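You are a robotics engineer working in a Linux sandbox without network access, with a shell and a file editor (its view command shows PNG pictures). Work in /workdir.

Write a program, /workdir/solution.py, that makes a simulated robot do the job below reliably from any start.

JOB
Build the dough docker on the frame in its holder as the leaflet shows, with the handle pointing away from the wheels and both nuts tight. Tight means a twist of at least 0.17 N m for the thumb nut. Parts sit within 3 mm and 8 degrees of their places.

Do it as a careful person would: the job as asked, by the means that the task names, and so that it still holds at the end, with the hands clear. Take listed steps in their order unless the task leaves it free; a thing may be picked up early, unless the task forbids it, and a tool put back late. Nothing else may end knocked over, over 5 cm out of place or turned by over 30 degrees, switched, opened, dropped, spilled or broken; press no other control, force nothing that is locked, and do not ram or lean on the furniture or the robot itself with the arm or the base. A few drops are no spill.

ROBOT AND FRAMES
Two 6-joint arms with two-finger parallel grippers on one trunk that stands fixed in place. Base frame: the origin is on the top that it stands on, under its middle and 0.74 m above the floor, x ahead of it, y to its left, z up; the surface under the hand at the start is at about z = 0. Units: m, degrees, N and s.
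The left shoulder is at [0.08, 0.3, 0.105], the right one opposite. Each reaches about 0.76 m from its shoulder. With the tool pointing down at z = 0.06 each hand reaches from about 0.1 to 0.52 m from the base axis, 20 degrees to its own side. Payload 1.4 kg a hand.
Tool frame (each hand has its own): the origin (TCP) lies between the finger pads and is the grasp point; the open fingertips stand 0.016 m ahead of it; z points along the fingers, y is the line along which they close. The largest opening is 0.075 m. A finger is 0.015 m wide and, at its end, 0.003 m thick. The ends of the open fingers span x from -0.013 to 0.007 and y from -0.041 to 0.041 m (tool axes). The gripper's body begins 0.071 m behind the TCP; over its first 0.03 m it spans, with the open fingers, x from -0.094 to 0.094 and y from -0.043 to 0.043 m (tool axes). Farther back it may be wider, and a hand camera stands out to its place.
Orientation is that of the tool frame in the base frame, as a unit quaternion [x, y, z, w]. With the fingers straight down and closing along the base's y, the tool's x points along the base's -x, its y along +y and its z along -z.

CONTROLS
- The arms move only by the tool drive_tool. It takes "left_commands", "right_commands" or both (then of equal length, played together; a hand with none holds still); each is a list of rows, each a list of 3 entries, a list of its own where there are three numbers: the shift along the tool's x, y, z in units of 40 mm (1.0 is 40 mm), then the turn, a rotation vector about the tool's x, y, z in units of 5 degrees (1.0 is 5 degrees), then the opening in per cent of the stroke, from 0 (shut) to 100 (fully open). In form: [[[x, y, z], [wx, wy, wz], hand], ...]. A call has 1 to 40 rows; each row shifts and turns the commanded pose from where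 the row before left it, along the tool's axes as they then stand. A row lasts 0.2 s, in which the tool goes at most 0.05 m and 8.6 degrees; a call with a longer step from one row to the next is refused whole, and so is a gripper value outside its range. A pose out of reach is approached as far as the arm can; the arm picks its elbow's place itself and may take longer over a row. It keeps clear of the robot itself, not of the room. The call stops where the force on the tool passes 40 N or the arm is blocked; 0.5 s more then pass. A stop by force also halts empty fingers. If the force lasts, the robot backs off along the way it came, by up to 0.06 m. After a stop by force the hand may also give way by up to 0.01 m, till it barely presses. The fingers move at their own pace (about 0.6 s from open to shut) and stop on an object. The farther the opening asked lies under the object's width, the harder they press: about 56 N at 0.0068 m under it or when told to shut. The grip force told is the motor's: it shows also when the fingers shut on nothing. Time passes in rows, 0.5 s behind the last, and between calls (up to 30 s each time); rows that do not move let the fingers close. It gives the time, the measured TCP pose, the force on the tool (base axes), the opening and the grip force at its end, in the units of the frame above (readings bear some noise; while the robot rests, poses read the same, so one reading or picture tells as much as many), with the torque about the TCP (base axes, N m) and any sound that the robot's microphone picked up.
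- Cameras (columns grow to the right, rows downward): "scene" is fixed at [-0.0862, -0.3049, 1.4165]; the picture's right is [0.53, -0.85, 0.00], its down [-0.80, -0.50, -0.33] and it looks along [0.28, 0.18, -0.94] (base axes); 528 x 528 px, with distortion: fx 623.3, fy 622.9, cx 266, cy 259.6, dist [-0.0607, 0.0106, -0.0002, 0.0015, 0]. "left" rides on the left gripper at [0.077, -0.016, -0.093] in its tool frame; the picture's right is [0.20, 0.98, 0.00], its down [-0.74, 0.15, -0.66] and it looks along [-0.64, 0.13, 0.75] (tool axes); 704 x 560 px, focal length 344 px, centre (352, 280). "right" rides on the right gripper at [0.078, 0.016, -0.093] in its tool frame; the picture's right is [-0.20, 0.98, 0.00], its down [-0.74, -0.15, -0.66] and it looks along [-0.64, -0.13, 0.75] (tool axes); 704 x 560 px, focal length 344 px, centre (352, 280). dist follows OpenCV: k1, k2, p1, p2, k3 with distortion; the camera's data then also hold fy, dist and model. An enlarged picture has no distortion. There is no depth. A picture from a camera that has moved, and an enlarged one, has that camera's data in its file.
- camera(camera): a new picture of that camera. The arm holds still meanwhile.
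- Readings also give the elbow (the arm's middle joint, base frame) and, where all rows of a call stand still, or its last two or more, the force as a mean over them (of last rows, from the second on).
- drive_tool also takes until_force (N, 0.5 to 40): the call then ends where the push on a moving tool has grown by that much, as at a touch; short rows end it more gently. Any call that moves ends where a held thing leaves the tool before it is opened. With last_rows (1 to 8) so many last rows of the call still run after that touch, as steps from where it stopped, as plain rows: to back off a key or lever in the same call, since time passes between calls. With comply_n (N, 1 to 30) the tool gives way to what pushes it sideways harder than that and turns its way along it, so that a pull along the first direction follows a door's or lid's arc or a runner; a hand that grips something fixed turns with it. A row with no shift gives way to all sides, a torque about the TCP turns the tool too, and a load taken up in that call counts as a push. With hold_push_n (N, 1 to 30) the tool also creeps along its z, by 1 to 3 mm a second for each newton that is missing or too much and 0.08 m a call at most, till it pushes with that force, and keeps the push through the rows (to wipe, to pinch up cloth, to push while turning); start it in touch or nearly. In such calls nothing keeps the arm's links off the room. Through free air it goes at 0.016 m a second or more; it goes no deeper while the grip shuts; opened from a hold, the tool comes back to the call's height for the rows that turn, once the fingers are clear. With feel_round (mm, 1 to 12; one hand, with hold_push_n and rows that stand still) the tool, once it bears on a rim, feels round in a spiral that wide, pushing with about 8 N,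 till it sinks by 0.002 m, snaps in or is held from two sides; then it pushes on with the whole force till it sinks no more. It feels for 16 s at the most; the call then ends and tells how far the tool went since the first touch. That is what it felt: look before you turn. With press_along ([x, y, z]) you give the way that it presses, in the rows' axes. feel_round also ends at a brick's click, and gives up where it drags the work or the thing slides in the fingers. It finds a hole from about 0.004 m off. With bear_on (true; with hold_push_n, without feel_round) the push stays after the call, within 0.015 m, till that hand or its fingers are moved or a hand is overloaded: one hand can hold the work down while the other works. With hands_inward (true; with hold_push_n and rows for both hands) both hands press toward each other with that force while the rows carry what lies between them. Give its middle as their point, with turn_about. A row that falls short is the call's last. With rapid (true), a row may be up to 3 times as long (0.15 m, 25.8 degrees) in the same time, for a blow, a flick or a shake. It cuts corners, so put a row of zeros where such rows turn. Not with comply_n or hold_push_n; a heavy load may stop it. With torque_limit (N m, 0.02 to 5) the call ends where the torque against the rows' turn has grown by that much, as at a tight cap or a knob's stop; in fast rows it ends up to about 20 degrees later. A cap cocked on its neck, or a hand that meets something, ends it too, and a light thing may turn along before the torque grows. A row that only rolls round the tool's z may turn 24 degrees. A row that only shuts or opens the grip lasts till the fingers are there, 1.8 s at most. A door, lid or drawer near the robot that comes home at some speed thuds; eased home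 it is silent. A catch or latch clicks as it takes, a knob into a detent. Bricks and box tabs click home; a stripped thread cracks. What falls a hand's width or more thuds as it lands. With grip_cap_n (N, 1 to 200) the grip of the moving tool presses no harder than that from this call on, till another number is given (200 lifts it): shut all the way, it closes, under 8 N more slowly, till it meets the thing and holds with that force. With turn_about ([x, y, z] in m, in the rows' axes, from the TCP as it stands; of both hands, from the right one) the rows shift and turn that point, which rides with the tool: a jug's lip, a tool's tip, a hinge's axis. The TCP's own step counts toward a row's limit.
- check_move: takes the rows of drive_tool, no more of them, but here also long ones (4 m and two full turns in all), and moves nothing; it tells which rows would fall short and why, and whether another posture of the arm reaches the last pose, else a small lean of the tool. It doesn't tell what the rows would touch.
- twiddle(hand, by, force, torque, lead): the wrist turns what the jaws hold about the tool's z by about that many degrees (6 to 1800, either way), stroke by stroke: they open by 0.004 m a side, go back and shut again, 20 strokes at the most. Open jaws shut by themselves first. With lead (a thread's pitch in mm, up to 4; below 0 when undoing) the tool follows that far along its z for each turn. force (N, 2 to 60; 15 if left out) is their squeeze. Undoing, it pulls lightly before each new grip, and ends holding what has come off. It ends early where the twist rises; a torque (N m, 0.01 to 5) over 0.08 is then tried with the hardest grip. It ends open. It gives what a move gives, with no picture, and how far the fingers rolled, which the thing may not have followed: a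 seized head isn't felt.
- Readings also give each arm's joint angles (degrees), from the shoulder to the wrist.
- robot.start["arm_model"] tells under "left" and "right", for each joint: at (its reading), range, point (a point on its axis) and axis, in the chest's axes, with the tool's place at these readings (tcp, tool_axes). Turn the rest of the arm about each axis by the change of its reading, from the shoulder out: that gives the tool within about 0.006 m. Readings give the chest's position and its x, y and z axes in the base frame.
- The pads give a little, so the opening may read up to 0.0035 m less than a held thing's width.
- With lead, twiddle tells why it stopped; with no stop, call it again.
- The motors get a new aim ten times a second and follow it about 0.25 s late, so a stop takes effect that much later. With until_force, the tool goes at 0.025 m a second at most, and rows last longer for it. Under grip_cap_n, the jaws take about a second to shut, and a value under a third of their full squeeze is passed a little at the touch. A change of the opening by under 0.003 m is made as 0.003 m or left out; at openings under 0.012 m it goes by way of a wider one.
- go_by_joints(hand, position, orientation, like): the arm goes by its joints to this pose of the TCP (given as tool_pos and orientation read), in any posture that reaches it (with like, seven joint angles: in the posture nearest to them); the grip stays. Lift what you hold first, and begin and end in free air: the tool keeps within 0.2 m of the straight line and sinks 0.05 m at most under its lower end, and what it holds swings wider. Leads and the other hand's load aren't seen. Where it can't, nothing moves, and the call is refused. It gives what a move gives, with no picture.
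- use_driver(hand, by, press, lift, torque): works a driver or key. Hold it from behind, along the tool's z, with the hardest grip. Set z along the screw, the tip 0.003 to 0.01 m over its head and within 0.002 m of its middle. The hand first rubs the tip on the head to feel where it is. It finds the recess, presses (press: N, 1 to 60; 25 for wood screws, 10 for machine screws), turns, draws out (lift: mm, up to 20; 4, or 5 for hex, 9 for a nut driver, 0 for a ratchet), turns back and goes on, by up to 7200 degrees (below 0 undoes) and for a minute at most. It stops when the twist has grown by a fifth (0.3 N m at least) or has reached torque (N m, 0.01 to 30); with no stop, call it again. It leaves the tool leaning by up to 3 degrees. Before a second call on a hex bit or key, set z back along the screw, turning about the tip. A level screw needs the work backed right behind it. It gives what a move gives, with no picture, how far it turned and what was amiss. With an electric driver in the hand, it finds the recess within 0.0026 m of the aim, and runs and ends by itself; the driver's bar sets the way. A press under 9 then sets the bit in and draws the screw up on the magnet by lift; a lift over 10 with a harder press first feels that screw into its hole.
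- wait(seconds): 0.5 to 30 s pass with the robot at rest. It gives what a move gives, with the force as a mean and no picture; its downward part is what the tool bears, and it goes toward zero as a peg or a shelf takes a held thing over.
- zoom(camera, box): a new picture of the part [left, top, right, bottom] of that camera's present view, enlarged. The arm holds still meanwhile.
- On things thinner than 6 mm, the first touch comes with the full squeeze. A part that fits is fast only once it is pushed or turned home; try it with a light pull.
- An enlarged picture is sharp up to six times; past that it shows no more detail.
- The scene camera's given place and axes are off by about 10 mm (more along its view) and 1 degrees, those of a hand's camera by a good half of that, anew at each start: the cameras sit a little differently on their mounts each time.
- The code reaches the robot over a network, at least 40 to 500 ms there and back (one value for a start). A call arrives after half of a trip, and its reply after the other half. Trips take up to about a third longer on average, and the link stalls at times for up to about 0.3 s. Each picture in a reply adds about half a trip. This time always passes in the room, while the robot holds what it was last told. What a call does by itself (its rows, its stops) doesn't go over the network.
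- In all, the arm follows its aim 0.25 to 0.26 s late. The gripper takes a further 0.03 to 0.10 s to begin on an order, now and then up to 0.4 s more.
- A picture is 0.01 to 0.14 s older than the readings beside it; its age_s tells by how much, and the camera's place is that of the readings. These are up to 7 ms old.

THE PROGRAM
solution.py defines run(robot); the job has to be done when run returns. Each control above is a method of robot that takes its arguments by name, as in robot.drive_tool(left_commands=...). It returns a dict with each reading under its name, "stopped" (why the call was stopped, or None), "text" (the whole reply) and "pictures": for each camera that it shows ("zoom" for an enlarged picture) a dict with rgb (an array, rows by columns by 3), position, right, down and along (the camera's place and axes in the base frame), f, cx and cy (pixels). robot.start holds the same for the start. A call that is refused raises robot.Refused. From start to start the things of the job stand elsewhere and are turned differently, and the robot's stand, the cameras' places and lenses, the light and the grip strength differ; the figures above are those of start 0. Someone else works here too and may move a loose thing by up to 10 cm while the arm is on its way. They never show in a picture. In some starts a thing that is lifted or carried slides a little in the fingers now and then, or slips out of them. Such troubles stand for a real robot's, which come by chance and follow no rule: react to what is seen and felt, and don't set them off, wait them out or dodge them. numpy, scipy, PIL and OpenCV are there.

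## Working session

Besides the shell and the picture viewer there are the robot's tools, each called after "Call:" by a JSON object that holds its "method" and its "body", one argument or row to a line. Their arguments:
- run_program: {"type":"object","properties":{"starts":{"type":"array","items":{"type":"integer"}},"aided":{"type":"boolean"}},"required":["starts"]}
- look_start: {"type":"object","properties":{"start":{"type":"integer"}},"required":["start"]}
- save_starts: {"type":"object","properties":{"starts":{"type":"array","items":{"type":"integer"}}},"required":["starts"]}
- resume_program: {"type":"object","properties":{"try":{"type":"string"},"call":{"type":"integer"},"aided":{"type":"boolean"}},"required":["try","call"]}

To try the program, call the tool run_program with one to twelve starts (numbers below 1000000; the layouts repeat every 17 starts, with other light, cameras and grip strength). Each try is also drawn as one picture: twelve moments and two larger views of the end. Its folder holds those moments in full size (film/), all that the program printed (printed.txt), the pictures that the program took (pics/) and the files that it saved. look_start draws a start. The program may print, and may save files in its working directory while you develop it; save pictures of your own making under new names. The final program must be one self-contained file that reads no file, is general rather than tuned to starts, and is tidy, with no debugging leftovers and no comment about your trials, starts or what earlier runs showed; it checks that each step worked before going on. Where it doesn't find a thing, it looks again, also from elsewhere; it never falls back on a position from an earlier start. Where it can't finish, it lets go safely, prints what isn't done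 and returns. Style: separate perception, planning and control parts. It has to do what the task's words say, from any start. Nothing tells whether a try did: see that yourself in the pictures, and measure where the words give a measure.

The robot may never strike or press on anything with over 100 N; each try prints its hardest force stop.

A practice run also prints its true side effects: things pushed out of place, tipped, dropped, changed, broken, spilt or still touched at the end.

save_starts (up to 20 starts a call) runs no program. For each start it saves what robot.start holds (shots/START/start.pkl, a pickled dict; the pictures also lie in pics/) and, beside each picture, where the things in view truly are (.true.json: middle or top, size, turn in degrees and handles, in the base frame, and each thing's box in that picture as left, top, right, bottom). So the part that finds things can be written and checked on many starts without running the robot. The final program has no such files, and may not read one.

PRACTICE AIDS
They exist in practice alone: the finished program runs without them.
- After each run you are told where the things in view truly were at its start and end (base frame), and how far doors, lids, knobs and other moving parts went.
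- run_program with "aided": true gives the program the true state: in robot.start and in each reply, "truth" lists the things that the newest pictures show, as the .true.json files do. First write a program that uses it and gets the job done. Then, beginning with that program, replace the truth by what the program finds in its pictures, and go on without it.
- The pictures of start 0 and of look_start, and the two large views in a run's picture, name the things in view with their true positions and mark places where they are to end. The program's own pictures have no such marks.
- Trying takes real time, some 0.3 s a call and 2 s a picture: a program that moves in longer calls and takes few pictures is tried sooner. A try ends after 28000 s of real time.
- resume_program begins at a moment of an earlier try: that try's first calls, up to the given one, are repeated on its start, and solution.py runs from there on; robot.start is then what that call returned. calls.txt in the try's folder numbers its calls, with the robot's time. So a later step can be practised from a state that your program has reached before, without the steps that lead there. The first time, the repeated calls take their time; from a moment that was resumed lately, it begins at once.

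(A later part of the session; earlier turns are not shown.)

```bash
cd /workdir/dev; cat src/d_fit.py src/f3_find.py; cat hook.py build.py t35.py
```

```text
# =============================================================================
# Perception: fitting edge models to pictures
# =============================================================================
class Picture:
    """One picture with its camera's lens; points are given in the camera's axes."""

    def __init__(self, rgb, focal, centre):
        self.rgb, self.focal, self.centre = rgb, focal, np.array(centre, float)
        self.size = np.array(rgb.shape[1::-1])
        self._slopes, self._reduced = None, {}

    @classmethod
    def of(cls, data):
        return cls(np.asarray(data["rgb"]), data["f"], (data["cx"] - 0.5, data["cy"] - 0.5))

    def reduced(self, factor):
        """The same view with about that many times fewer pixels across."""
        factor = 2 ** (round(2 * np.log2(factor)) / 2)
        if factor <= 1:
            return self
        if factor not in self._reduced:
            rgb = cv2.resize(self.rgb, None, fx=1 / factor, fy=1 / factor, interpolation=cv2.INTER_AREA)
            self._reduced[factor] = Picture(rgb, self.focal / factor, (self.centre + 0.5) / factor - 0.5)
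        return self._reduced[factor]

    def project(self, points):
        return self.centre + self.focal * points[..., :2] / np.maximum(points[..., 2:], 1e-3)

    def rays(self, pixels):
        flat = (np.asarray(pixels, float) - self.centre) / self.focal
        return np.concatenate([flat, np.ones_like(flat[..., :1])], axis=-1)

    def contains(self, pixels, margin=3):
        return np.all((pixels > margin) & (pixels < self.size - 1 - margin), axis=-1)

    def slopes(self):
        """Structure tensor of the log colours, in units of the picture's own grain."""
        if self._slopes is None:
            image = cv2.GaussianBlur(np.log(self.rgb.astype(np.float32) + 40), (0, 0), 0.9)
            gx = cv2.Scharr(image, cv2.CV_32F, 1, 0, scale=1 / 32)
            gy = cv2.Scharr(image, cv2.CV_32F, 0, 1, scale=1 / 32)
            tensor = np.dstack([np.sum(gx * gx, 2), np.sum(gx * gy, 2), np.sum(gy * gy, 2)])
            grain = np.percentile(tensor[::4, ::4, 0] + tensor[::4, ::4, 2], 35)
            self._slopes = tensor / np.float32(8 * grain + 0.012 ** 2)
        return self._slopes

    def contrast(self, pixels, normals):
        """How strong an edge with each row's normal is at that row's pixels."""
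        tensor = cv2.remap(self.slopes(), pixels.astype(np.float32), None, cv2.INTER_LINEAR)
        nx, ny = normals[:, :1].astype(np.float32), normals[:, 1:].astype(np.float32)
        across = nx * nx * tensor[..., 0] + 2 * nx * ny * tensor[..., 1] + ny * ny * tensor[..., 2]
        along = tensor[..., 0] + tensor[..., 2] - across
        return np.sqrt(np.maximum(across - 4 * along, 0))

    def crossings(self, pixels, normals, reach):
        """Edges met along each normal: their distances in pixels and how sure each is."""
        steps = np.arange(-reach - 1, reach + 2)
        profile = self.contrast(pixels[:, None] + steps[None, :, None] * normals[:, None], normals)
        before, here, after = profile[:, :-2], profile[:, 1:-1], profile[:, 2:]
        peak = (here > before) & (here >= after)
        offsets = steps[1:-1] + 0.5 * (after - before) / np.maximum(2 * here - before - after, 1e-6) * peak
        return offsets, peak * here ** 2 / (1 + here ** 2)


@dataclass
class View:
    """Pictures taken from one place, and the solids in front of the camera (in its axes)."""
    pictures: list
    blind: Shape = field(default_factory=Shape)

    def behind(self, shape, T):
        """The same view with one more thing that hides edges."""
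        return View(self.pictures, Shape().add(self.blind).add(shape, T, edges=False))

    def wide(self):
        return View(self.pictures[-1:], self.blind)

    def coarse(self, T, pixels_per_mm):
        """Its sharpest picture that holds the place, reduced to about that scale there."""
        place = T[:3, 3]
        picture = max(self.pictures, key=lambda p: p.focal if p.contains(p.project(place), 20) else -p.focal)
        return View([picture.reduced(picture.focal * MM / max(place[2], 0.03) / pixels_per_mm)], self.blind)

    def edges(self, shape, T):
        """The shape's visible edge points and their normals, each in the sharpest picture that holds it."""
        points, tangents = shape.outline(inverse(T)[:3, 3])
        points, tangents = carried(T, points), tangents @ T[:3, :3].T
        free = (points[:, 2] > 0.02) & ~self.blind.hides(points, np.zeros(3))
        for picture in sorted(self.pictures, key=lambda p: -p.focal):
            mine = free & picture.contains(picture.project(points))
            free &= ~mine
            if mine.any():
                run = unit(tangents[mine, :2] - points[mine, :2] * tangents[mine, 2:] / points[mine, 2:])
                yield picture, points[mine], np.column_stack([-run[:, 1], run[:, 0]])


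@dataclass
class Fit:
    pose: np.ndarray        # of the shape in the camera's axes
    support: float          # the share of its visible edges that the pictures show
    count: int              # how many edge points were in view
    weights: np.ndarray     # how firmly they fix its shift and turn, in its own axes

    @property
    def evidence(self):
        """How many more of its edge points are shown than chance would give."""
        return (self.support - 0.2) * self.count


def trust(shift, tilt, spin):
    """Weights for a pose believed to within that shift (m), tilt of its z axis and spin about it."""
    spread = np.concatenate([np.broadcast_to(shift, 3), np.radians([*np.broadcast_to(tilt, 2), spin])])
    return np.diag(spread ** -2.0)


def drift(belief, T):
    """Shift and turn (radians) from the believed pose to T, in T's axes."""
    return np.concatenate([(T[:3, 3] - belief[:3, 3]) @ T[:3, :3],
                           np.radians(turn_vector(belief[:3, :3].T @ T[:3, :3]))])


def support_of(shape, view, T, slack=1.0):
    """How well the pictures show the shape's edges at pose T, and how many are in view."""
    found = [np.zeros(0)]
    for picture, points, normals in view.edges(shape, T):
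        offsets, sureness = picture.crossings(picture.project(points), normals, int(2 * slack + 1))
        found.append((sureness * np.exp(-0.5 * (offsets / slack) ** 2)).max(1))
    found = np.concatenate(found)
    return float(found.sum() / (len(found) + 10)), len(found)


def refine(shape, view, start, belief, weights, blurs=(3, 2, 1.4, 1, 0.8)):
    """Slides the shape onto the nearest edges, held loosely to the believed pose.

    The blurs (pixels) tell how far an edge may lie from the shape in each round.
    """
    T, firmness = start, weights
    for blur in blurs:
        rows, offsets, sureness = [], [], []
        for picture, points, normals in view.edges(shape, T):
            found = picture.crossings(picture.project(points), normals, int(2.5 * blur + 1))
            depth = points[:, 2:]
            pull = picture.focal / depth * np.column_stack([normals, -np.sum(normals * points[:, :2] / depth, 1)])
            rows.append(np.hstack([pull, np.cross(points - T[:3, 3], pull)]).reshape(-1, 3) @ T[:3, :3])
            offsets.append(found[0])
            sureness.append(found[1])
        if not rows:
            break
        rows, offsets, sureness = np.vstack(rows).reshape(-1, 6), np.vstack(offsets), np.vstack(sureness)
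        held = weights @ drift(belief, T)
        step = np.zeros(6)
        for _ in range(4):
            match = sureness * np.exp(-0.5 * ((offsets - (rows @ step)[:, None]) / blur) ** 2)
            match /= (match.sum(1, keepdims=True) + 0.25) * blur ** 2 * max(1.0, len(rows) / 100)
            firmness = (rows.T * match.sum(1)) @ rows + weights
            step = np.linalg.solve(firmness, rows.T @ np.sum(match * offsets, 1) - held)
        T = T @ pose(step[:3], turn(np.degrees(step[3:])))
    return Fit(T, *support_of(shape, view, T), firmness)


def sweep(shape, view, guess, reach, keep):
    """Tries the guessed pose at all shifts across the view, up to reach (m); the best with their scores."""
    found = []
    for picture, points, normals in view.edges(shape, guess):
        middle, every = points.mean(0), max(1, len(points) // 120)
        span = min(40, int(reach * picture.focal / middle[2]) + 1)
        steps = np.arange(-span, span + 1.0)
        shifts = np.stack(np.meshgrid(steps, steps), axis=-1).reshape(-1, 2)
        contrast = picture.contrast(picture.project(points[::every])[:, None] + shifts, normals[::every])
        score = np.sum(contrast / (1.5 + contrast), 0) / (len(contrast) + 10)
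        score = score.reshape(len(steps), -1)
        peaks = np.flatnonzero(score >= cv2.dilate(score, np.ones((5, 5), np.uint8)))
        for index in peaks[np.argsort(-score.flat[peaks])[:keep]]:
            goal = picture.rays(picture.project(middle) + shifts[index]) * middle[2]
            found.append((score.flat[index], shifted(guess, goal - middle)))
    return found


def locate(shape, view, guesses, weights, reach, scale=1.5, keep=3):
    """The best fit within reach (m) of any of the guessed poses, each of which is trusted by those weights."""
    coarse = view.coarse(guesses[0], scale)
    starts = [(score, T, guess) for guess in guesses for score, T in sweep(shape, coarse, guess, reach, keep)]
    fits = []
    for _, T, guess in sorted(starts, key=lambda start: -start[0])[:keep]:
        T = refine(shape, coarse, T, guess, weights, (2, 1.4, 1)).pose
        fits.append(refine(shape, view, T, guess, weights))
    return max(fits, key=lambda fit: fit.evidence, default=Fit(guesses[0], 0.0, 0, weights))


# =============================================================================
# Perception: finding things on the table
# =============================================================================
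MAP_STEP, MAP_HEIGHT, MAP_RANGE = 4 * MM, 12 * MM, 0.56
MAP_POINTS = np.stack(np.meshgrid(np.arange(0, 0.85, MAP_STEP), np.arange(-0.7, 0.7, MAP_STEP), MAP_HEIGHT),
                      axis=-1)[:, :, 0]
LEAST_SUPPORT = {HANDLE: 0.58, WHEEL: 0.45, NUT: 0.45, RING: 0.45, SLEEVE: 0.5, LINK: 0.66}


class TableMap:
    """A wide view laid flat on the table, and how strongly each tint shows there."""

    def __init__(self, shot, cover):
        self.shot, picture, camera = shot, shot.view.pictures[-1], shot.camera
        points = carried(inverse(camera), MAP_POINTS)
        pixels = picture.project(points)
        self.range = np.linalg.norm(points, axis=-1)
        seen = picture.contains(pixels) & (self.range < MAP_RANGE)
        seen[seen] = ~shot.view.blind.hides(points[seen], np.zeros(3))
        seen[seen] = ~cover.hides(MAP_POINTS[seen], camera[:3, 3])
        self.seen = cv2.erode(seen.astype(np.uint8), np.ones((3, 3), np.uint8)) > 0
        colours = cv2.remap(cv2.GaussianBlur(picture.rgb, (0, 0), 1.2), pixels.astype(np.float32), None, cv2.INTER_LINEAR)
        grey = np.median(colours[seen], axis=0) if seen.any() else np.full(3, 128)
        colours[~self.seen] = grey
        red, green, blue = np.moveaxis(np.log((colours + 10.0) / (grey + 10.0)), -1, 0)
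        light = np.log((colours[..., 1] + 10.0) / (cv2.medianBlur(colours[..., 1].copy(), 25) + 10.0))
        plain = np.maximum(np.abs(red - green), np.abs(green - blue)) < 0.22
        tints = {"white": light * plain / 0.35, "black": -light * plain / 0.7,
                 "green": (green - np.maximum(red, blue)) / 0.35,
                 "red": (red - green - 1.5 * np.abs(green - blue)) / 0.6,
                 "wood": np.minimum(2.5 * (red - green), green - blue - 0.3 * (red - green)) / 0.25}
        self.tints = {name: np.clip(1.25 * tint - 0.25, 0, 1).astype(np.float32) for name, tint in tints.items()}
        self.tints["any"] = np.max(list(self.tints.values()), axis=0)

    def spots(self, tint, size):
        """Places where a patch of about that size (mm) has the tint, and how promising each is."""
        blur = 0.3 * size * MM / MAP_STEP
        patch = cv2.GaussianBlur(self.tints[tint], (0, 0), blur) - cv2.GaussianBlur(self.tints[tint], (0, 0), 4 * blur)
        peaks = (patch >= cv2.dilate(patch, np.ones((7, 7), np.uint8))) & (patch > 0.1) & self.seen
        return [(strength / (far + 0.15), self.shot, point)
                for strength, far, point in zip(patch[peaks], self.range[peaks], MAP_POINTS[peaks])]


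def at_height(eye, point, height):
    """Where the eye's ray through the point has that height."""
    return eye + (point - eye) * (height - eye[2]) / (point[2] - eye[2])


def fit_on_table(kind, shot, spot, lie):
    """A part that lies in that way (its pose at the origin) round the spot, and how well the view shows it."""
    eye, middle = shot.camera[:3, 3], kind.solids[0].pose[:3, 3]
    height = carried(lie, middle)[2]
    period = kind.spin if lean_of(lie) < 45 or lean_of(lie) > 135 else 360
    guesses = []
    for yaw in np.arange(0, period or 1, min(period / 4, 12) or 1):
        T = upright((0, 0, 0), yaw) @ lie
        guesses.append(shot.seen(shifted(T, at_height(eye, spot, height) - carried(T, middle))))
    fit = locate(kind.shape, shot.view.wide(), guesses, trust(12 * MM, 2, 6), (8 + 0.25 * kind.length) * MM, scale=0.8)
    T = shot.camera @ fit.pose
    whole = len(kind.shape.outline(inverse(fit.pose)[:3, 3])[0])
    found = at_height(eye, carried(T, middle), height)
    T = upright((0, 0, 0), heading_of((T[:3, :3] @ lie[:3, :3].T)[:, 0])) @ lie
    return Thing(kind, shifted(T, found - carried(T, middle))), fit.support * min(1, fit.count / (0.8 * whole))


def lies_of(kind, fallen):
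    """The ways in which a part may lie on the table, as its poses at the origin."""
    lies = [pose(UP * REST_HEIGHT * MM)] if kind is LINK else []
    if fallen or not lies:
        lies.append(np.eye(4))
    if fallen and kind not in (WHEEL, LINK):
        lies.append(pose(UP * kind.width / 2 * MM, turn([90, 0, 0])))
    if fallen and kind is NUT:
        lies.append(pose(UP * kind.height * MM, turn([180, 0, 0])))
    return lies


def find_parts(maps, scene, fallen):
    """Adds to the scene those of the missing parts that the maps show, the best shown first."""
    for kind, least in LEAST_SUPPORT.items():
        if not scene.missing(kind):
            continue
        spots = [spot for table in maps for spot in table.spots(kind.tint, min(kind.length, 60))]
        tried, found = [], []
        for _, shot, spot in sorted(spots, key=lambda spot: -spot[0]):
            if len(tried) >= 12 + 5 * scene.missing(kind):
                break
            if scene.is_free(spot, 6 * MM) and sum(np.linalg.norm(spot - other) < 0.025 for other in tried) < 3:
                tried.append(spot)
                found += [fit_on_table(kind, shot, spot, lie) for lie in lies_of(kind, fallen)]
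        for thing, support in sorted(found, key=lambda find: -find[1]):
            doubt = 0.04 * sum(np.linalg.norm(miss - thing.middle) < 0.02 for miss in scene.misses) ** 2
            if support > least + doubt and scene.missing(kind) and scene.is_free(thing.middle, 10 * MM):
                note("found", kind.name, round(support, 2), thing.middle[:2] / MM, round(lean_of(thing.pose)), versus(kind, thing.pose))  # DBG
                scene.loose.append(thing)
                if kind is LINK and scene.rest is None:
                    scene.rest = upright(thing.pose[:3, 3] * (1, 1, 0), yaw_of(thing.pose))


def either_way(view, T):
    """The frame in its holder near that pose, the better way round, and its lead in evidence over the other."""
    worse, better = sorted((refine(FRAME_IN_HOLDER, view, start, start, trust(0.03, 5, 8))
                            for start in (T, spun_about_z(T, 180))), key=lambda fit: fit.evidence)
    return better, better.evidence - worse.evidence


def find_holder(maps):
    """The frame in its holder, at one of the largest patches of wood, from cameras that may be some degrees off."""
    spots = sorted((spot for table in maps for spot in table.spots("wood", 100)), key=lambda spot: -spot[0])
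    for _, shot, spot in spots[:6]:
        eye, guesses = shot.camera[:3, 3], []
        for x, y in itertools.product((-4, 0, 4), repeat=2):
            camera = turned_about(shot.camera, eye, turn([x, y, 0]))
            middle = at_height(eye, carried(camera @ inverse(shot.camera), spot), MAP_HEIGHT)
            guesses += [inverse(camera) @ upright(middle * (1, 1, 0), yaw) for yaw in range(0, 180, 15)]
        view = shot.view.wide()
        fit, _ = either_way(view, locate(FRAME_IN_HOLDER, view, guesses, trust(0.03, 5, 8), 0.04, scale=0.4, keep=5).pose)
        note("holder", round(fit.support, 2), fit.count, versus(None, shot.camera @ fit.pose))  # DBG
        if fit.support > 0.55 and fit.count > 150:
            seen = shot.camera @ fit.pose
            return upright(seen[:3, 3] * (1, 1, 0), yaw_of(seen))
    return None


def sight_holder(shot, holder, roughly):
    """The frame in its holder from close by; roughly tells that the camera may still be some degrees off."""
    if roughly:
        pivot = shot.arm.tool(shot.joints)[:3, 3]
        guesses = [shot.seen(turned_about(holder, pivot, turn([x, y, 0]))) for x in range(-6, 7, 3) for y in range(-6, 7, 3)]
        fit = locate(FRAME_IN_HOLDER, shot.view.wide(), guesses, trust(0.03, 5, 5), 0.03, scale=0.7, keep=5)
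    else:
        fit = locate(FRAME_IN_HOLDER, shot.view, [shot.seen(holder)], trust(0.01, 2, 2), 0.008, scale=0.8, keep=2)
    return either_way(shot.view, fit.pose)


def find_leaflet(shots):
    """The leaflet's pose: the middle of its lower edge, with x pointing away. It is lighter than what lies round it."""
    lean = np.radians(LEAFLET_LEAN)
    slope, side = np.array([np.sin(lean), 0, np.cos(lean)]), np.array([0.0, 1.0, 0.0])
    border = [(side * y, slope) for y in np.linspace(-0.47, 0.47, 14) * LEAFLET_WIDTH]
    border += [(side * end * LEAFLET_WIDTH / 2 + slope * up, -end * side)
               for end in (-1, 1) for up in np.linspace(0.05, 0.7, 8) * LEAFLET_LENGTH]
    border, inward = np.moveaxis(np.array(border), 1, 0)
    lights = []
    for shot in shots:
        picture = shot.view.pictures[-1].reduced(2)
        light = np.log(cv2.morphologyEx(picture.rgb[..., 1], cv2.MORPH_CLOSE, np.ones((5, 5), np.uint8)) + np.float32(10))
        rays = picture.rays(np.moveaxis(np.indices(light.shape)[::-1, ::4, ::4], 0, -1))
        hidden = shot.view.blind.hides(rays.reshape(-1, 3), np.zeros(3)).reshape(rays.shape[:2]).astype(np.uint8)
        light[cv2.resize(cv2.dilate(hidden, np.ones((3, 3), np.uint8)), light.shape[::-1]) > 0] = np.nan
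        lights.append((inverse(shot.camera), picture, light))

    def score(places, margin):
        local = np.vstack([border + margin * inward, border - margin * inward]) * MM
        points = local @ spun(2, -np.radians(places[:, 2])) + (places * (1, 1, 0))[:, None]
        total = np.zeros(len(places))
        for camera, picture, light in lights:
            pixels = picture.project(carried(camera, points)).astype(np.float32)
            inside, outside = np.split(cv2.remap(light, pixels, None, cv2.INTER_NEAREST, borderValue=np.nan), 2, axis=1)
            total += np.nansum(np.clip(inside - outside, -0.3, 0.3), axis=1)
        return total

    places = np.array(list(itertools.product(np.arange(0.3, 0.8, 0.025), np.arange(-0.45, 0.46, 0.03), range(-72, 73, 8))))
    step = np.array([0.025, 0.03, 8])
    for margin in (22, 14, 9, 6):
        scores = score(places, margin)
        best = places[np.argsort(-scores)[:12]]
        step /= 2
        places = np.unique((best[:, None] + step * np.array(list(itertools.product((-1, 0, 1), repeat=3)))).reshape(-1, 3), axis=0)
    return upright(best[0] * (1, 1, 0), best[0, 2]) if scores.max() > 6 else None


# ---------------------------------------------------------------- development harness
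import builtins, json, os, pickle, sys, time, traceback
np.set_printoptions(precision=1, suppress=True, linewidth=200)
NAMES = {'docker wheel': WHEEL, 'spacer ring': RING, 'long sleeve': SLEEVE, 'docker handle': HANDLE, 'top link': LINK, 'thumb nut': NUT}
KINDS = {k.name: k for k in STOCK}
class Dev:
    calls = 0; clock = 0; truth = []; log = None; job = None; state = None
class Counted:
    def __init__(self, robot, start):
        self.robot, self.start, self.Refused = robot, start, robot.Refused
    def __getattr__(self, name):
        def call(**kw):
            Dev.calls += 1
            r = getattr(self.robot, name)(**kw)
            Dev.clock = r.get('clock', Dev.clock)
            if r.get('truth'): Dev.truth = r['truth']
            for l in r.get('text', '').splitlines():
                if not l.startswith(('clock', 'left_', 'right_', 'chest', 'left joints allow', 'right joints allow')) and name not in ('zoom', 'camera', 'check_move'): note('  >', l[:250])
            return r
        return call
def tru(*names):
    return ' | '.join('%s %s y%.0f t%s' % (t['name'].split()[-1], (np.array(t['centre']) * 1e3).round().astype(int), t['yaw'], t.get('tilt')) for t in sorted(Dev.truth, key=lambda t: (t['name'] == 'docker frame', t['centre'][2])) if t['name'].split()[-1] in names and abs(t['centre'][2]) > .024)
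def note(*a):
    print('%4d %5.0f' % (Dev.calls, Dev.clock), *[round(float(x), 2) if isinstance(x, (float, np.floating)) else x for x in a], file=Dev.log, flush=True)
def ht(T): return '%.0f/%.0f' % (wrap(heading_of(T[:3, 1]) - 90), np.degrees(np.arctan2(T[:3, 2] @ np.cross(T[:3, 1], UP), -T[2, 2])))
def versus(kind, T):
    mid = carried(T, kind.solids[0].pose[:3, 3] if kind else (0, 0, .0815))
    c = [t for t in Dev.truth if NAMES.get(t['name'], 0) is kind or (kind is None and t['name'] == 'docker frame')]
    if not c: return ''
    t = min(c, key=lambda t: np.linalg.norm(mid - t['centre']))
    return 'est-true %s yaw %.1f true tilt %s est %.1f' % ((mid - t['centre']) / MM, wrap(yaw_of(T) - t['yaw'], (kind.spin or 1e-3) if kind else 360), t.get('tilt'), lean_of(T))
def draw(shot, items, name):
    pic = shot.view.pictures[0]; im = pic.rgb[:, :, ::-1].copy()
    for k, (shape, T) in enumerate(items):
        for p, P, n in View([pic], shot.view.blind).edges(shape, T):
            for u in p.project(P): cv2.circle(im, (int(round(u[0] * 16)), int(round(u[1] * 16))), 12, [(255, 0, 255), (0, 255, 255), (255, 255, 0)][k % 3], -1, cv2.LINE_AA, 4)
    os.makedirs('dbg', exist_ok=True); cv2.imwrite('dbg/%04d_%s.jpg' % (Dev.calls, name), im)
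    pickle.dump(dict(side=shot.arm.side, joints=shot.joints, pics=[(cv2.imencode('.png', p.rgb)[1], p.focal, p.centre) for p in shot.view.pictures], blind=shot.view.blind.solids, camera=shot.camera,
                     cit=shot.arm.camera_in_tool, poses=[T for _, T in items], truth=Dev.truth, mounted=len(Dev.job.crew.scene.mounted)), open('dbg/%04d_%s.pkl' % (Dev.calls, name), 'wb'))
def plain(x):
    if isinstance(x, Kind): return ('@kind', x.name)
    if isinstance(x, Thing): return ('@Thing', {k: plain(v) for k, v in vars(x).items()})
    if isinstance(x, list): return [plain(v) for v in x]
    return x
def revive(x):
    if isinstance(x, tuple) and x and isinstance(x[0], str):
        if x[0] == '@kind': return KINDS[x[1]]
        if x[0] == '@Thing': return Thing(**{k: revive(v) for k, v in x[1].items()})
    if isinstance(x, list): return [revive(v) for v in x]
    return x
def checkpoint(_, name, extra=None):
    crew = Dev.job.crew
    s = dict(name=name, calls=Dev.calls, extra=plain(extra), scene={k: plain(v) for k, v in vars(crew.scene).items()},
             hands=[dict({k: plain(v) for k, v in vars(h).items() if k not in ('robot', 'arm', 'reply')}, reply={k: v for k, v in h.reply.items() if k != 'pictures'}) for h in crew.hands],
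             arms=[(h.arm.mount, h.arm.errors) for h in crew.hands])
    os.makedirs('cp', exist_ok=True); pickle.dump(s, open('cp/%04d.pkl' % Dev.calls, 'wb')); note('checkpoint', name, Dev.calls, 'real %.0f cpu %.0f' % (time.time() - Dev.t0, time.process_time()))
def begin(robot):
    Dev.log = open('log.txt', 'w'); Dev.t0 = time.time()
    if 'arm_model' in robot.start and robot.start['clock'] == 0:
        pickle.dump(robot.start, open('start.pkl', 'wb')); Dev.truth = robot.start.get('truth') or []
        Dev.job = Job(Counted(robot, robot.start))
        return Dev.job
    s = pickle.load(open(RESUME, 'rb'))
    job = Dev.job = Job(Counted(robot, pickle.load(open(ORIGIN, 'rb')))); Dev.calls = s['calls']
    vars(job.crew.scene).update({k: revive(v) for k, v in s['scene'].items()})
    for h, d, (m, e) in zip(job.crew.hands, s['hands'], s['arms']):
        vars(h).update({k: revive(v) for k, v in d.items()}); h.arm.mount = m; h.arm.set_errors(e)
    Dev.state = (s['name'], revive(s['extra']))
    if 'experiment' in globals(): experiment(job, Dev.state)
    return job
def true_place(kind):
    f = [t for t in Dev.truth if t['name'] == 'docker frame']; c = [t for t in Dev.truth if NAMES.get(t['name'], 0) is kind and t['centre'][2] > .1]
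    if not f or not c: return ''
    f = f[0]; t = max(c, key=lambda t: t['centre'][2]); p = carried(inverse(upright(np.array(f['centre']) - .0815 * UP, f['yaw'])), t['centre']) / MM
    return 'true mid %s tilt %s frame tilt %s' % (p.round(1), t.get('tilt'), f.get('tilt'))
def rel(a, b=None):
    T = a if b is None else inverse(b.pose) @ a.pose
    return '%s lean %s' % ((T[:3, 3] / MM).round(1), np.degrees(T[:2, 2]).round(1))
_run = run
def run(robot):
    try: _run(robot)
    except Exception:
        traceback.print_exc(file=Dev.log); Dev.log.flush(); print('FAILED', traceback.format_exc()[-500:])
    note('END real %.0f cpu %.0f' % (time.time() - Dev.t0, time.process_time()))
"""build.py final | build.py dev|EXPERIMENT.py [RUN CALL]"""
import sys,glob,re,os
src=''.join(open(f).read() for f in sorted(glob.glob('/workdir/dev/src/*.py')))
if sys.argv[1]=='final':
    src=src.replace("        if not self.crew.scene.things():  # DBG\n    ","")
    out=''.join(l for l in src.splitlines(True) if '# DBG' not in l).rstrip()+'\n'
else:
    out=src+open('/workdir/dev/hook.py').read()+(open(sys.argv[1]).read() if sys.argv[1]!='dev' else '')
    out=out.replace("    job = Job(robot)\n","")
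    if len(sys.argv)>2:
        d=glob.glob('/workdir/runs/%s'%sys.argv[2])[0]
        o=d
        while not os.path.exists(o+'/start.pkl'): o=re.search(r"ORIGIN = '(.*)/start.pkl'",open(o+'/solution.py').read()).group(1)
        out+="\nRESUME = '%s/cp/%04d.pkl'\nORIGIN = '%s/start.pkl'\n"%(d,int(sys.argv[3]),o); print(os.path.basename(d))
compile(out,'solution.py','exec'); open('/workdir/solution.py','w').write(out); print(len(out.splitlines()),'lines')
from t13 import *
np.set_printoptions(precision=1,linewidth=220)
for n in map(int,sys.argv[1:]):
    st=pk(f'/workdir/shots/{n}/start.pkl'); arms=[Arm(h,st) for h in ('left','right')]; s=true_scene(truth_of(n)); steps=leaflet_steps()
    for step in steps[:10]:
        s.loose.remove([x for x in s.loose if x.kind is step.kind][0]) if [x for x in s.loose if x.kind is step.kind] else 0; s.mounted.append(Thing(step.kind,s.frame@step.seat))
    step=steps[10]; G=grips(HANDLE)[0]; print('layout',n,s.frame[:2,3]*1e3,yaw_of(s.frame),'leaflet',s.leaflet[:2,3]*1e3 if s.leaflet is not None else None)
    for a,b in (arms,arms[::-1]):
        r=Room(a,s,b,park(b)); c=mount_costs(r,step,G)[1].reshape(4,2,-1); left,worst=free_descent(r,step,s.frame@step.seat@G)
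        for i in range(4):
            for h in range(2):
                if np.isfinite(c[i,h]).any(): print(' ',a.side,HANDLE.sites[i][:2],h*180,' '.join('%d:%.0f'%(t,x) for t,x in zip(range(-50,61,5),c[i,h]) if np.isfinite(x)))
    if n==7:
        a,b=arms[::-1]; r=Room(a,s,b,park(b))
        for k in (16,17,18,19):
            for h in (64,100,172):
                T=raised(s.frame@step.seat,(h-64)*MM)@G[23+k]; q=a.joints_for(T[None]); print(ht(T),h,q[0],r.cost(T[None],34),[round(r.body_gap(q,T[None],S)[0]/MM) for S in ([],s.furniture(),r.things(),s.fixtures())])
```

View /workdir/start0/pics/000_scene.png

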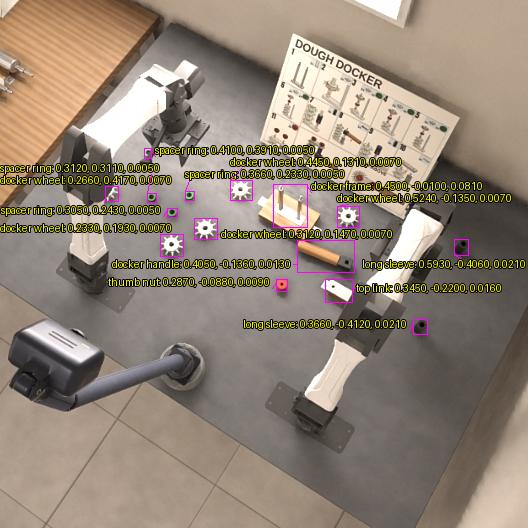

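```bash
cd /workdir/dev; export OMP_NUM_THREADS=1; cat t13.py | head -40; python t35.py 0 7 11 15; ls /workdir/shots | tr '\n' ' '; ls /workdir/shots/11 /workdir/shots/11/pics
```

```text
from dv import *
load_src(globals(),'g')
import time
NAMES={'docker wheel':WHEEL,'spacer ring':RING,'long sleeve':SLEEVE,'docker handle':HANDLE,'top link':LINK,'thumb nut':NUT}
def true_pose(t):
    c=np.array(t['centre']); c[2]=0 if t['name']!='top link' else .012
    if t['name']=='docker handle': c=c-direction(float(t['yaw']))*.055
    if t['name']=='leaflet': return upright(c-direction(t['yaw']+90.)*.0965,t['yaw']+90)
    return upright(c,t['yaw'])
def truth_of(n):
    T={}
    for f in glob.glob(f'/workdir/shots/{n}/pics/*.true.json'):
        j=json.load(open(f))
        for t in (j if isinstance(j,list) else j['things']): T[(t['name'],tuple(t['centre']))]=t
    if os.path.exists(f'/workdir/runs/007_start{n}/truth.json'): T={i:t for i,t in enumerate(json.load(open(f'/workdir/runs/007_start{n}/truth.json')))}
    return list(T.values())
def true_scene(T):
    s=Scene()
    for t in T:
        if t['name'] in NAMES: s.loose.append(Thing(NAMES[t['name']],true_pose(t)))
        if t['name']=='docker frame': s.frame=s.holder=true_pose(t)
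        if t['name']=='leaflet': s.leaflet=true_pose(t)
        if t['name']=='top link': s.rest=raised(true_pose(t),-.012)
    return s
def park(a): return a.joints_for(parking(a))
def ht(T): return '%4.0f/%3.0f'%(heading_of(T[:3,1])-90 if 1 else 0, np.degrees(np.arctan2(T[:3,2]@np.cross(T[:3,1],UP),-T[2,2])))
if __name__=='__main__':
  for n in map(int,sys.argv[1:]):
    st=pk(f'/workdir/shots/{n}/start.pkl'); arms=[Arm(h,st) for h in ('left','right')]; s=true_scene(truth_of(n)); print('layout',n,len(s.loose),s.leaflet is not None)
    for step in leaflet_steps():
      for k in range(4):
        t=time.time(); rooms=[Room(a,s,b,park(b)) for a,b in (arms,arms[::-1])]
        th=[x for x in s.loose if x.kind is step.kind]
        if not th: print('  missing',step.kind.name); break
        p=plan_transfer(rooms,th,step)
        if not p: print('  %-12s NONE'%step.kind.name,[x.pose[:2,3] for x in th],[mount_costs(r,step)[1].min().round(1) for r in rooms],[[pick_costs(r,x)[1].min().round(1) for r in rooms] for x in th]); s.loose.remove(th[0]); break
        if not p.mounts or p.cost>3 or step.kind in(HANDLE,LINK): print('  %-12s %-5s'%(step.kind.name,p.arm.side),p.thing.pose[:2,3],'pick',ht(p.pick),'put',ht(p.goal@p.grip),p.grip[:3,3].round(3)*1e3,'cost %.1f  %.1fs'%(p.cost,time.time()-t),'' if p.mounts else p.goal[:2,3])
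        if p.mounts: s.loose.remove(p.thing); break
        p.thing.pose=p.goal
      s.mounted.append(Thing(step.kind,s.frame@step.seat))
layout 0 [450. -10.] -89.99999999999999 leaflet [591.5 -44. ]
  right (2, 5.0) 0 -50:3 -45:2 -40:2 -35:2 -30:3 -25:4
  right (2, 5.0) 180 40:1 45:1 50:1 55:1 60:1
  right (2, 13.0) 0 -50:3 -45:2 -40:2 -35:2 -30:3
  right (2, 13.0) 180 40:3 45:1 50:1 55:1 60:1
  right (32, 3.0) 0 -50:2 -45:1 -40:1 -35:1 -30:2 -25:3
  right (32, 3.0) 180 40:1 45:1 50:1 55:1 60:1
  right (48, 3.0) 0 -50:2 -45:1 -40:1 -35:1 -30:2 -25:4
  right (48, 3.0) 180 40:2 45:1 50:1 55:1 60:1
layout 7 [450. -60.] -89.99999999999999 leaflet None
  right (2, 5.0) 0 -50:2 -45:1 -40:1 -35:1 -30:2 -25:4
  right (2, 5.0) 180 40:2 45:1 50:1 55:1 60:1
  right (2, 13.0) 0 -50:2 -45:1 -40:1 -35:2 -30:3
  right (2, 13.0) 180 40:4 45:2 50:1 55:1 60:1
  right (32, 3.0) 0 -50:1 -45:1 -40:1 -35:2 -30:3
  right (32, 3.0) 180 40:3 45:2 50:1 55:1 60:1
  right (48, 3.0) 0 -50:1 -45:1 -40:2 -35:2 -30:4
  right (48, 3.0) 180 45:3 50:2 55:2 60:2
-270/ 30 64 [ 22.5  30.5  74.9  61.8  27.6 -64.4] [inf] [30, 30, 30, 3]
-270/ 30 100 [ 22.5  30.9  66.1  70.2  27.6 -64.4] [0.6] [30, 30, 30, 30]
-270/ 30 172 [ 22.5  38.8  35.9  92.5  27.6 -64.4] [inf] [30, 30, 30, 30]
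-270/ 35 64 [ 20.5  28.8  78.7  58.4  32.6 -65.4] [2.3] [30, 30, 30, 8]
-270/ 35 100 [ 20.5  28.8  70.5  66.6  32.6 -65.4] [0.6] [30, 30, 30, 30]
-270/ 35 172 [ 20.5  34.5  44.6  86.8  32.6 -65.4] [inf] [30, 30, 30, 30]
-270/ 40 64 [ 18.6  27.4  82.3  55.1  37.7 -66.3] [1.4] [30, 30, 30, 11]
-270/ 40 100 [ 18.6  27.1  74.6  63.1  37.7 -66.3] [0.8] [30, 30, 30, 30]
-270/ 40 172 [ 18.6  31.2  51.6  82.   37.7 -66.3] [2.3] [30, 30, 30, 30]
-270/ 45 64 [ 16.6  26.3  85.7  51.8  42.8 -67.1] [0.9] [30, 30, 30, 14]
-270/ 45 100 [ 16.6  25.7  78.4  59.7  42.8 -67.1] [0.9] [30, 30, 30, 30]
-270/ 45 172 [ 16.6  28.6  57.5  77.7  42.8 -67.1] [1.] [30, 30, 30, 30]
layout 11 [467. -42.] -45.00000000000001 leaflet [610.    8.6]
layout 15 [450.  90.] -89.99999999999999 leaflet None
  right (2, 5.0) 180 50:1 55:1 60:1
  right (2, 13.0) 180 50:1 55:1 60:1
  right (32, 3.0) 180 45:1 50:1 55:1 60:1
  right (48, 3.0) 180 45:1 50:1 55:1 60:1
0 1 10 11 12 13 14 15 16 2 3 4 5 6 7 8 9 /workdir/shots/11:
pics
start.pkl

/workdir/shots/11/pics:
000_left.json
000_left.png
000_left.true.json
000_right.json
000_right.png
000_right.true.json
000_scene.json
000_scene.png
000_scene.true.json
```

```bash
cd /workdir/dev; ls /workdir/runs | tr '\n' ' '
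```

```text
002_start0 003_start0 004_start0 005_start0 006_start102 006_start17 006_start34 006_start51 006_start68 006_start85 007_start0 007_start11 007_start13 007_start14 007_start15 007_start16 007_start2 007_start5 007_start7 007_start9 008_start0 008_start2 008_start7 008_start9 009_start0 009_start9 010_start0 011_start0 012_start0 013_start0 013_start9 014_start0 015_start0 016_start0 016_start11 016_start15 016_start7 017_start0 017_start15 017_start7 018_start0 018_start11 018_start7 019_start0 020_start0 020_start7 
```

```bash
cd /workdir/runs; awk '$1>=377' 020_start0/log.txt | cut -c1-230 | head -60; echo ......; awk '$1>=519' 020_start7/log.txt | cut -c1-230 | head -70
```

```text
 377   405 checkpoint step 377 real 751 cpu 51
 377   405 PLAN handle on the square post, 43 mm up right [ 0.4 -0.2] -83/30 7.7 True
 380   413 sight handle 0.74 [-0.4 -5.9 -1.2] est-true [-0.4 -2.7 -1.2] yaw 0.2 true tilt 0 est 0.0
 382   414 sight handle 0.74 [0.4 0.3 0.7] est-true [-0.1 -2.5 -0.5] yaw 0.3 true tilt 0 est 0.0
 383   416    settle [1.4 0.9 1.3]
 384   417    settle [-0.7  0.8  0.8]
 385   417 sight handle 0.75 [-0.   2.6 -0.7] est-true [-0.4  0.1 -1.2] yaw 0.5 true tilt 0 est 0.0
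 386   418    settle [ 0.5  1.5 -1.1]
 387   419    settle [ 0.3 -1.5 -0.4]
 388   420    settle [0.  0.5 0.4]
 389   421 gripped 25.6 22.0
 391   423 held 0.67 247 [ 0.4 -0.   0.3] [-1.3  0.9 -0.1] est-true [-0.4 -1.3 -0.5] yaw 0.4 true tilt 0 est 1.3
 391   423 seat 90/29 inf
 394   429 held 0.7 248 [-1.3 -0.1 -0.4] [-0.3 -0.3  0.1] est-true [0.7 3.2 1.4] yaw 0.1 true tilt 3 est 0.2
 398   435 PLAN handle on the square post, 43 mm up right [0.3 0.1] 60/35 0.9 True
 401   436 sight handle 0.69 [3.1 1.1 2.1] est-true [0.4 4.5 2.1] yaw -0.8 true tilt 0 est 0.0
 403   437 sight handle 0.71 [ 0.3 -0.4 -0.2] est-true [0.6 4.1 1.8] yaw -0.9 true tilt 0 est 0.0
 404   439    settle [0.3 0.6 2.3]
 405   439 sight handle 0.67 [-2.5 -1.8 -0.3] est-true [-1.4  2.1  1.5] yaw -0.4 true tilt 0 est 0.0
 406   440    settle [-1.3  0.9 -1.6]
 407   441    settle [ 0.2 -0.  -1. ]
 408   443 gripped 25.6 22.4
 410   444 held 0.66 259 [-0.9  0.3  1. ] [1.  1.  0.7] est-true [-0.8  1.8  2.2] yaw 0.3 true tilt 0 est 1.2
 410   444 seat 89/34 0.68
 412   447   > stopped in row 6 (right hand): the held thing left the tool; the commanded pose is now the measured one
 412   447 SETBACK stopped in row 6 (right hand): the held thing left the tool; the commanded pose is now the measured one
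 415   450 glance right [ 0.3 -0.1  0.2] 40/15 1
 418   454 glance right [ 0.3 -0.1  0.2] 110/15 1
 418   454 found handle 0.71 [362.4  44.7] 90 est-true [-1.6  1.7  0. ] yaw 0.4 true tilt 90 est 90.0
 418   454 SETBACK no hand can take it where it is thought to lie
 421   459 glance right [ 0.3 -0.1  0.2] 110/15 1
 421   459 found handle 0.65 [361.6  49.1] 0 est-true [-2.4  6.1  0. ] yaw 0.7 true tilt 90 est 0.0
 421   459 PLAN handle on the square post, 43 mm up right [0.4 0.1] 81/35 1.1 True
 424   465 sight handle 0.61 [ 2.4 -1.7 -0.1] est-true [-1.1  4.6 -0.1] yaw -0.4 true tilt 90 est 0.0
 425   467    settle [ 1.2 -0.8  1. ]
 426   467 sight handle 0.56 [-1.5 -2.5  0.1] est-true [-1.8  2.  -0. ] yaw 0.4 true tilt 90 est 0.0
 427   468    settle [-1.8 -0.4 -1.5]
 428   469    settle [-0.7 -1.1 -2.3]
 429   470    settle [-1.7 -1.2 -1.6]
 430   472 gripped 25.8 23.1
 432   473 held 0.5 259 [-2.1  0.2  1.1] [0.9 1.  0.6] est-true [-1.6  4.   0.8] yaw -0.1 true tilt 90 est 1.0
 432   473 seat 90/34 0.79
 437   481 held 0.5 264 [-0.2  0.1 -0.2] [ 0.1 -0.2 -0.1] est-true [-0.3  4.3 -0.6] yaw -0.0 true tilt 88 est 0.5
 437   481 frame 0.39 271 [ 28.7   0.  164.6] lean [-0.2  1.1] est-true [-0.   2.6  0.8] yaw 1.0 true tilt 0 est 0.9
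 438   481 watch 0.5 0.67 143 [ 31.    5.8 165.1] lean [-1.3 -1.1]
 438   481 fused [ 30.2  -1.8 165.9] lean [-0.9  0.2] true mid [ 85.    0.5 179.5] tilt 88 frame tilt 0
 440   484 held 0.53 262 [ 2.2 -0.1  0.2] [-1.   0.8  2.2] est-true [ 0.4 -0.7 -0.6] yaw -0.1 true tilt 88 est 0.9
 440   484 frame 0.37 274 [ 27.5   0.6 152.6] lean [0.8 1.3] est-true [ 1.7  1.7 -0.1] yaw 1.2 true tilt 0 est 0.8
 441   484 watch 0.5 0.59 146 [ 24.4   5.9 152. ] lean [-0.8 -0.9]
 441   484 fused [ 23.9  -0.4 152.9] lean [-0.6  0.3] true mid [ 79.9   4.4 165.5] tilt 88 frame tilt 0
 442   487    settle [-0.3  0.1 -0.5]
 444   488 held 0.54 262 [ 0.6 -0.   0.1] [-1.1  1.4  1.3] est-true [-0.1 -0.1 -2. ] yaw 0.6 true tilt 90 est 2.2
 444   488 frame 0.41 362 [ 31.4   1.1 150.3] lean [ 2.5 -0.3] est-true [ 1.   2.9 -1.4] yaw 1.4 true tilt 0 est 0.9
 445   488 watch 0.49 0.65 188 [ 27.1   1.9 150.2] lean [ 1.3 -0.6]
 445   488 fused [ 27.2   1.8 150. ] lean [ 1.3 -0.4] true mid [ 82.9   4.4 162.5] tilt 90 frame tilt 0
 445   488 EDGE 150.0 None 150.04 [  1.4  -0.5 -11.3]
 447   491 held 0.5 266 [-3.8  0.  -0.5] [-0.2  0.6 -0.8] est-true [-0.7  3.2 -1.1] yaw 0.6 true tilt 90 est 1.8
 447   491 frame 0.38 322 [ 26.9   0.2 154.3] lean [ 1.7 -0.3] est-true [ 0.6  2.2 -0.6] yaw 1.4 true tilt 0 est 0.7
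 448   491 watch 0.48 0.62 203 [ 27.7   1.8 154.8] lean [ 1.2 -1.1]
 448   491 fused [ 27.7   0.8 154.9] lean [ 1.4 -0.7] true mid [ 83.    3.4 166.5] tilt 90 frame tilt 0
......
 519   639 checkpoint step 519 real 1015 cpu 73
 519   639 PLAN handle on the square post, 43 mm up left [ 0.2 -0.1] 28/10 37.0 False
 524   651 sight handle 0.69 [-0.8 -8.2  1.9] est-true [ 1.7 -4.4  1.9] yaw -0.6 true tilt 0 est 0.0
 526   653 sight handle 0.7 [-0.3  0.4 -0.2] est-true [ 1.5 -4.1  1.6] yaw -0.7 true tilt 0 est 0.0
 527   655    settle [-0.5 -1.   1.2]
 528   655 sight handle 0.69 [-0.8 -0.2  0.8] est-true [ 0.7 -4.2  2.5] yaw -0.6 true tilt 0 est 0.0
 529   657 gripped 25.6 23.0
 531   658 held 0.73 347 [ 0.8  0.4 -0.1] [-0.7  0.2 -0.7] est-true [ 2.7 -3.1  3. ] yaw -0.3 true tilt 1 est 0.4
 534   663 held 0.68 345 [ 0.3  0.2 -0.3] [-0.3 -0.3 -0.2] est-true [ 0.2 -3.8  0.2] yaw -1.0 true tilt 1 est 0.6
 538   669 PLAN handle on the square post, 43 mm up right [0.2 0.2] -60/-40 29.4 True
 543   682 sight handle 0.74 [-4.   6.1  1.3] est-true [-1.4  3.5  1.3] yaw -0.3 true tilt 0 est 0.0
 545   683 sight handle 0.72 [ 0.2 -0.3  0.6] est-true [-1.3  3.2  1.9] yaw -0.3 true tilt 0 est 0.0
 546   686    settle [1.3 0.4 2.1]
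 547   686    settle [0.9 0.9 2.1]
 548   686 sight handle 0.72 [ 0.2 -0.1 -0.4] est-true [-1.1  3.   1.6] yaw -0.4 true tilt 0 est 0.0
 549   688    settle [ 0.6 -0.2  1.5]
 550   689 gripped 24.8 22.6
 552   691 held 0.72 270 [ 0.8  0.  -0.1] [ 0.9  0.3 -0.2] est-true [0.8 2.9 0.8] yaw -0.5 true tilt 0 est 0.2
 552   691 seat -90/-40 inf
 555   699 held 0.69 261 [-0.3 -0.3  0.1] [0.6 0.8 0.2] est-true [0.9 3.3 0.3] yaw 0.9 true tilt 1 est 0.5
 559   704 PLAN handle on the square post, 43 mm up right [ 0.2 -0.1] 120/-40 27.0 True
 562   708 sight handle 0.72 [-1.2  1.   1.4] est-true [0.1 4.1 1.4] yaw 0.7 true tilt 0 est 0.0
 563   710    settle [-0.  -0.   3.9]
 564   711    settle [ 1.1 -0.3  3.8]
 565   711 sight handle 0.74 [ 0.3 -0.3 -0.5] est-true [0.5 3.9 0.9] yaw 0.5 true tilt 0 est 0.0
 566   712    settle [0.3 0.  4.2]
 567   713    settle [ 0.9 -0.2  4.1]
 568   714    settle [ 0.5 -0.2  4.1]
 569   716 gripped 24.8 22.8
 571   717 held 0.68 234 [-1.2  0.4  4.2] [ 0.2  2.2 -0.2] est-true [0.9 3.4 2.9] yaw 0.4 true tilt 0 est 1.8
 571   717 seat -90/-38 inf
 574   718 held 0.66 234 [-0.1 -0.   0.3] [-0.1  0.4 -0. ] est-true [0.9 3.1 3. ] yaw -0.3 true tilt 3 est 0.5
 578   724 PLAN handle on the square post, 43 mm up right [ 0.2 -0.1] 120/-40 27.0 True
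 581   728 sight handle 0.74 [ 0.7 -1.9  1.1] est-true [-0.2  4.6  1.1] yaw 1.1 true tilt 0 est 0.0
 582   730    settle [-0.2  0.7  3.2]
 583   731    settle [0.2 0.7 3.3]
 584   731 sight handle 0.74 [-0.4  0.1 -0.2] est-true [-0.5  4.7  0.9] yaw 1.0 true tilt 0 est 0.0
 585   732    settle [0.2 0.5 3.6]
 586   733    settle [0.2 0.5 3.5]
 587   734    settle [0.2 0.5 3.5]
 588   736 gripped 24.8 22.3
 590   737 held 0.63 235 [-0.2  0.   0.1] [-0.3 -1.3 -0.1] est-true [0.4 4.4 2.3] yaw -0.1 true tilt 0 est 1.6
 590   737 seat -90/-41 4.25
 595   751 held 0.54 284 [-0.5 -0.4 -1.7] [ 1.4 -2.5  1. ] est-true [-0.4  1.6 -1.6] yaw 1.2 true tilt 2 est 3.1
 595   751 frame 0.39 662 [ 25.4   0.7 161.7] lean [-2.5 -0.9] est-true [-0.2 -1.5 -2.9] yaw 0.0 true tilt 0 est 0.5
 596   751 watch 0.49 0.58 184 [ 25.6  -0.1 164.7] lean [-0.4 -1.1]
 596   751 fused [ 25.8   0.8 164.4] lean [-1.2 -0.7] true mid [ 82.    2.  176.5] tilt 2 frame tilt 0
 598   754 held 0.65 289 [0.4 0.9 0.4] [ 2.1 -1.7 -0.6] est-true [ 0.3 -1.1 -1.3] yaw -0.4 true tilt 1 est 3.2
 598   754 frame 0.43 693 [ 24.5   1.7 146.9] lean [-2.4 -1.7] est-true [ 0.4 -2.7 -3.5] yaw -0.3 true tilt 0 est 0.4
 599   754 watch 0.49 0.56 267 [ 24.    0.1 148.8] lean [0.3 0.2]
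 599   754 fused [ 24.2   2.1 148.3] lean [-0.6 -0.9] true mid [ 80.    1.  160.5] tilt 1 frame tilt 0
 600   757    settle [ 0.1  0.2 -1.6]
 602   759 held 0.64 287 [0.1 0.1 0.1] [ 0.9 -1.8 -0.6] est-true [-0.3 -0.1 -1.1] yaw 0.2 true tilt 1 est 2.5
 602   759 frame 0.48 743 [ 25.7   1.1 133.9] lean [-2.4 -0.7] est-true [-0.1 -2.  -3.8] yaw -0.6 true tilt 0 est 0.0
 603   759 watch 0.52 0.55 264 [ 26.3   0.1 135.5] lean [0.6 0.1]
 603   759 fused [ 26.1   1.1 135.4] lean [-0.3 -0.3] true mid [ 82.   -0.  146.5] tilt 1 frame tilt 0
 603   759 EDGE 150.0 None 135.39 [-0.2 -2.1  3.2]
 604   762    settle [-0.1  0.  -5.3]
 605   763    settle [ 2.1 -1.6 -4.3]
 606   764    settle [ 0.9  0.4 -3.2]
 608   765 held 0.64 288 [-0.  0. -0.] [ 0.4 -2.1  0.7] est-true [-0.6  1.  -1.3] yaw -0.0 true tilt 2 est 1.4
 608   765 frame 0.5 716 [ 25.5   1.4 128.9] lean [-1.3 -0.4] est-true [-1.7  0.3 -3.9] yaw -0.1 true tilt 0 est 0.1
 609   765 watch 0.53 0.57 266 [ 25.8   0.  130.4] lean [2.3 0.3]
 609   765 fused [ 25.7   1.5 130.1] lean [ 1.1 -0. ] true mid [ 81.   -0.  140.5] tilt 2 frame tilt 0
 609   765 EDGE 133.0 None 130.11 [-1.3 -0.1 -3.7]
 611   768 held 0.66 287 [ 0.1  0.  -0. ] [ 0.5 -2.5  0.3] est-true [-0.9  1.1 -0.7] yaw -0.1 true tilt 3 est 1.4
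 611   768 frame 0.48 774 [ 25.5   1.9 137.2] lean [-1.3 -0.5] est-true [-1.7  0.2 -3.7] yaw -0.0 true tilt 0 est 0.1
 612   768 watch 0.53 0.6 265 [ 25.7   0.9 138.5] lean [2.  1.7]
 612   768 fused [ 25.6   2.  138.3] lean [1.  0.4] true mid [ 81.    1.  148.5] tilt 2 frame tilt 0
 614   771 held 0.65 289 [-0.1 -0.   0. ] [ 0.8 -2.   0.2] est-true [-1.1  0.9 -1.3] yaw 0.2 true tilt 2 est 2.3
```

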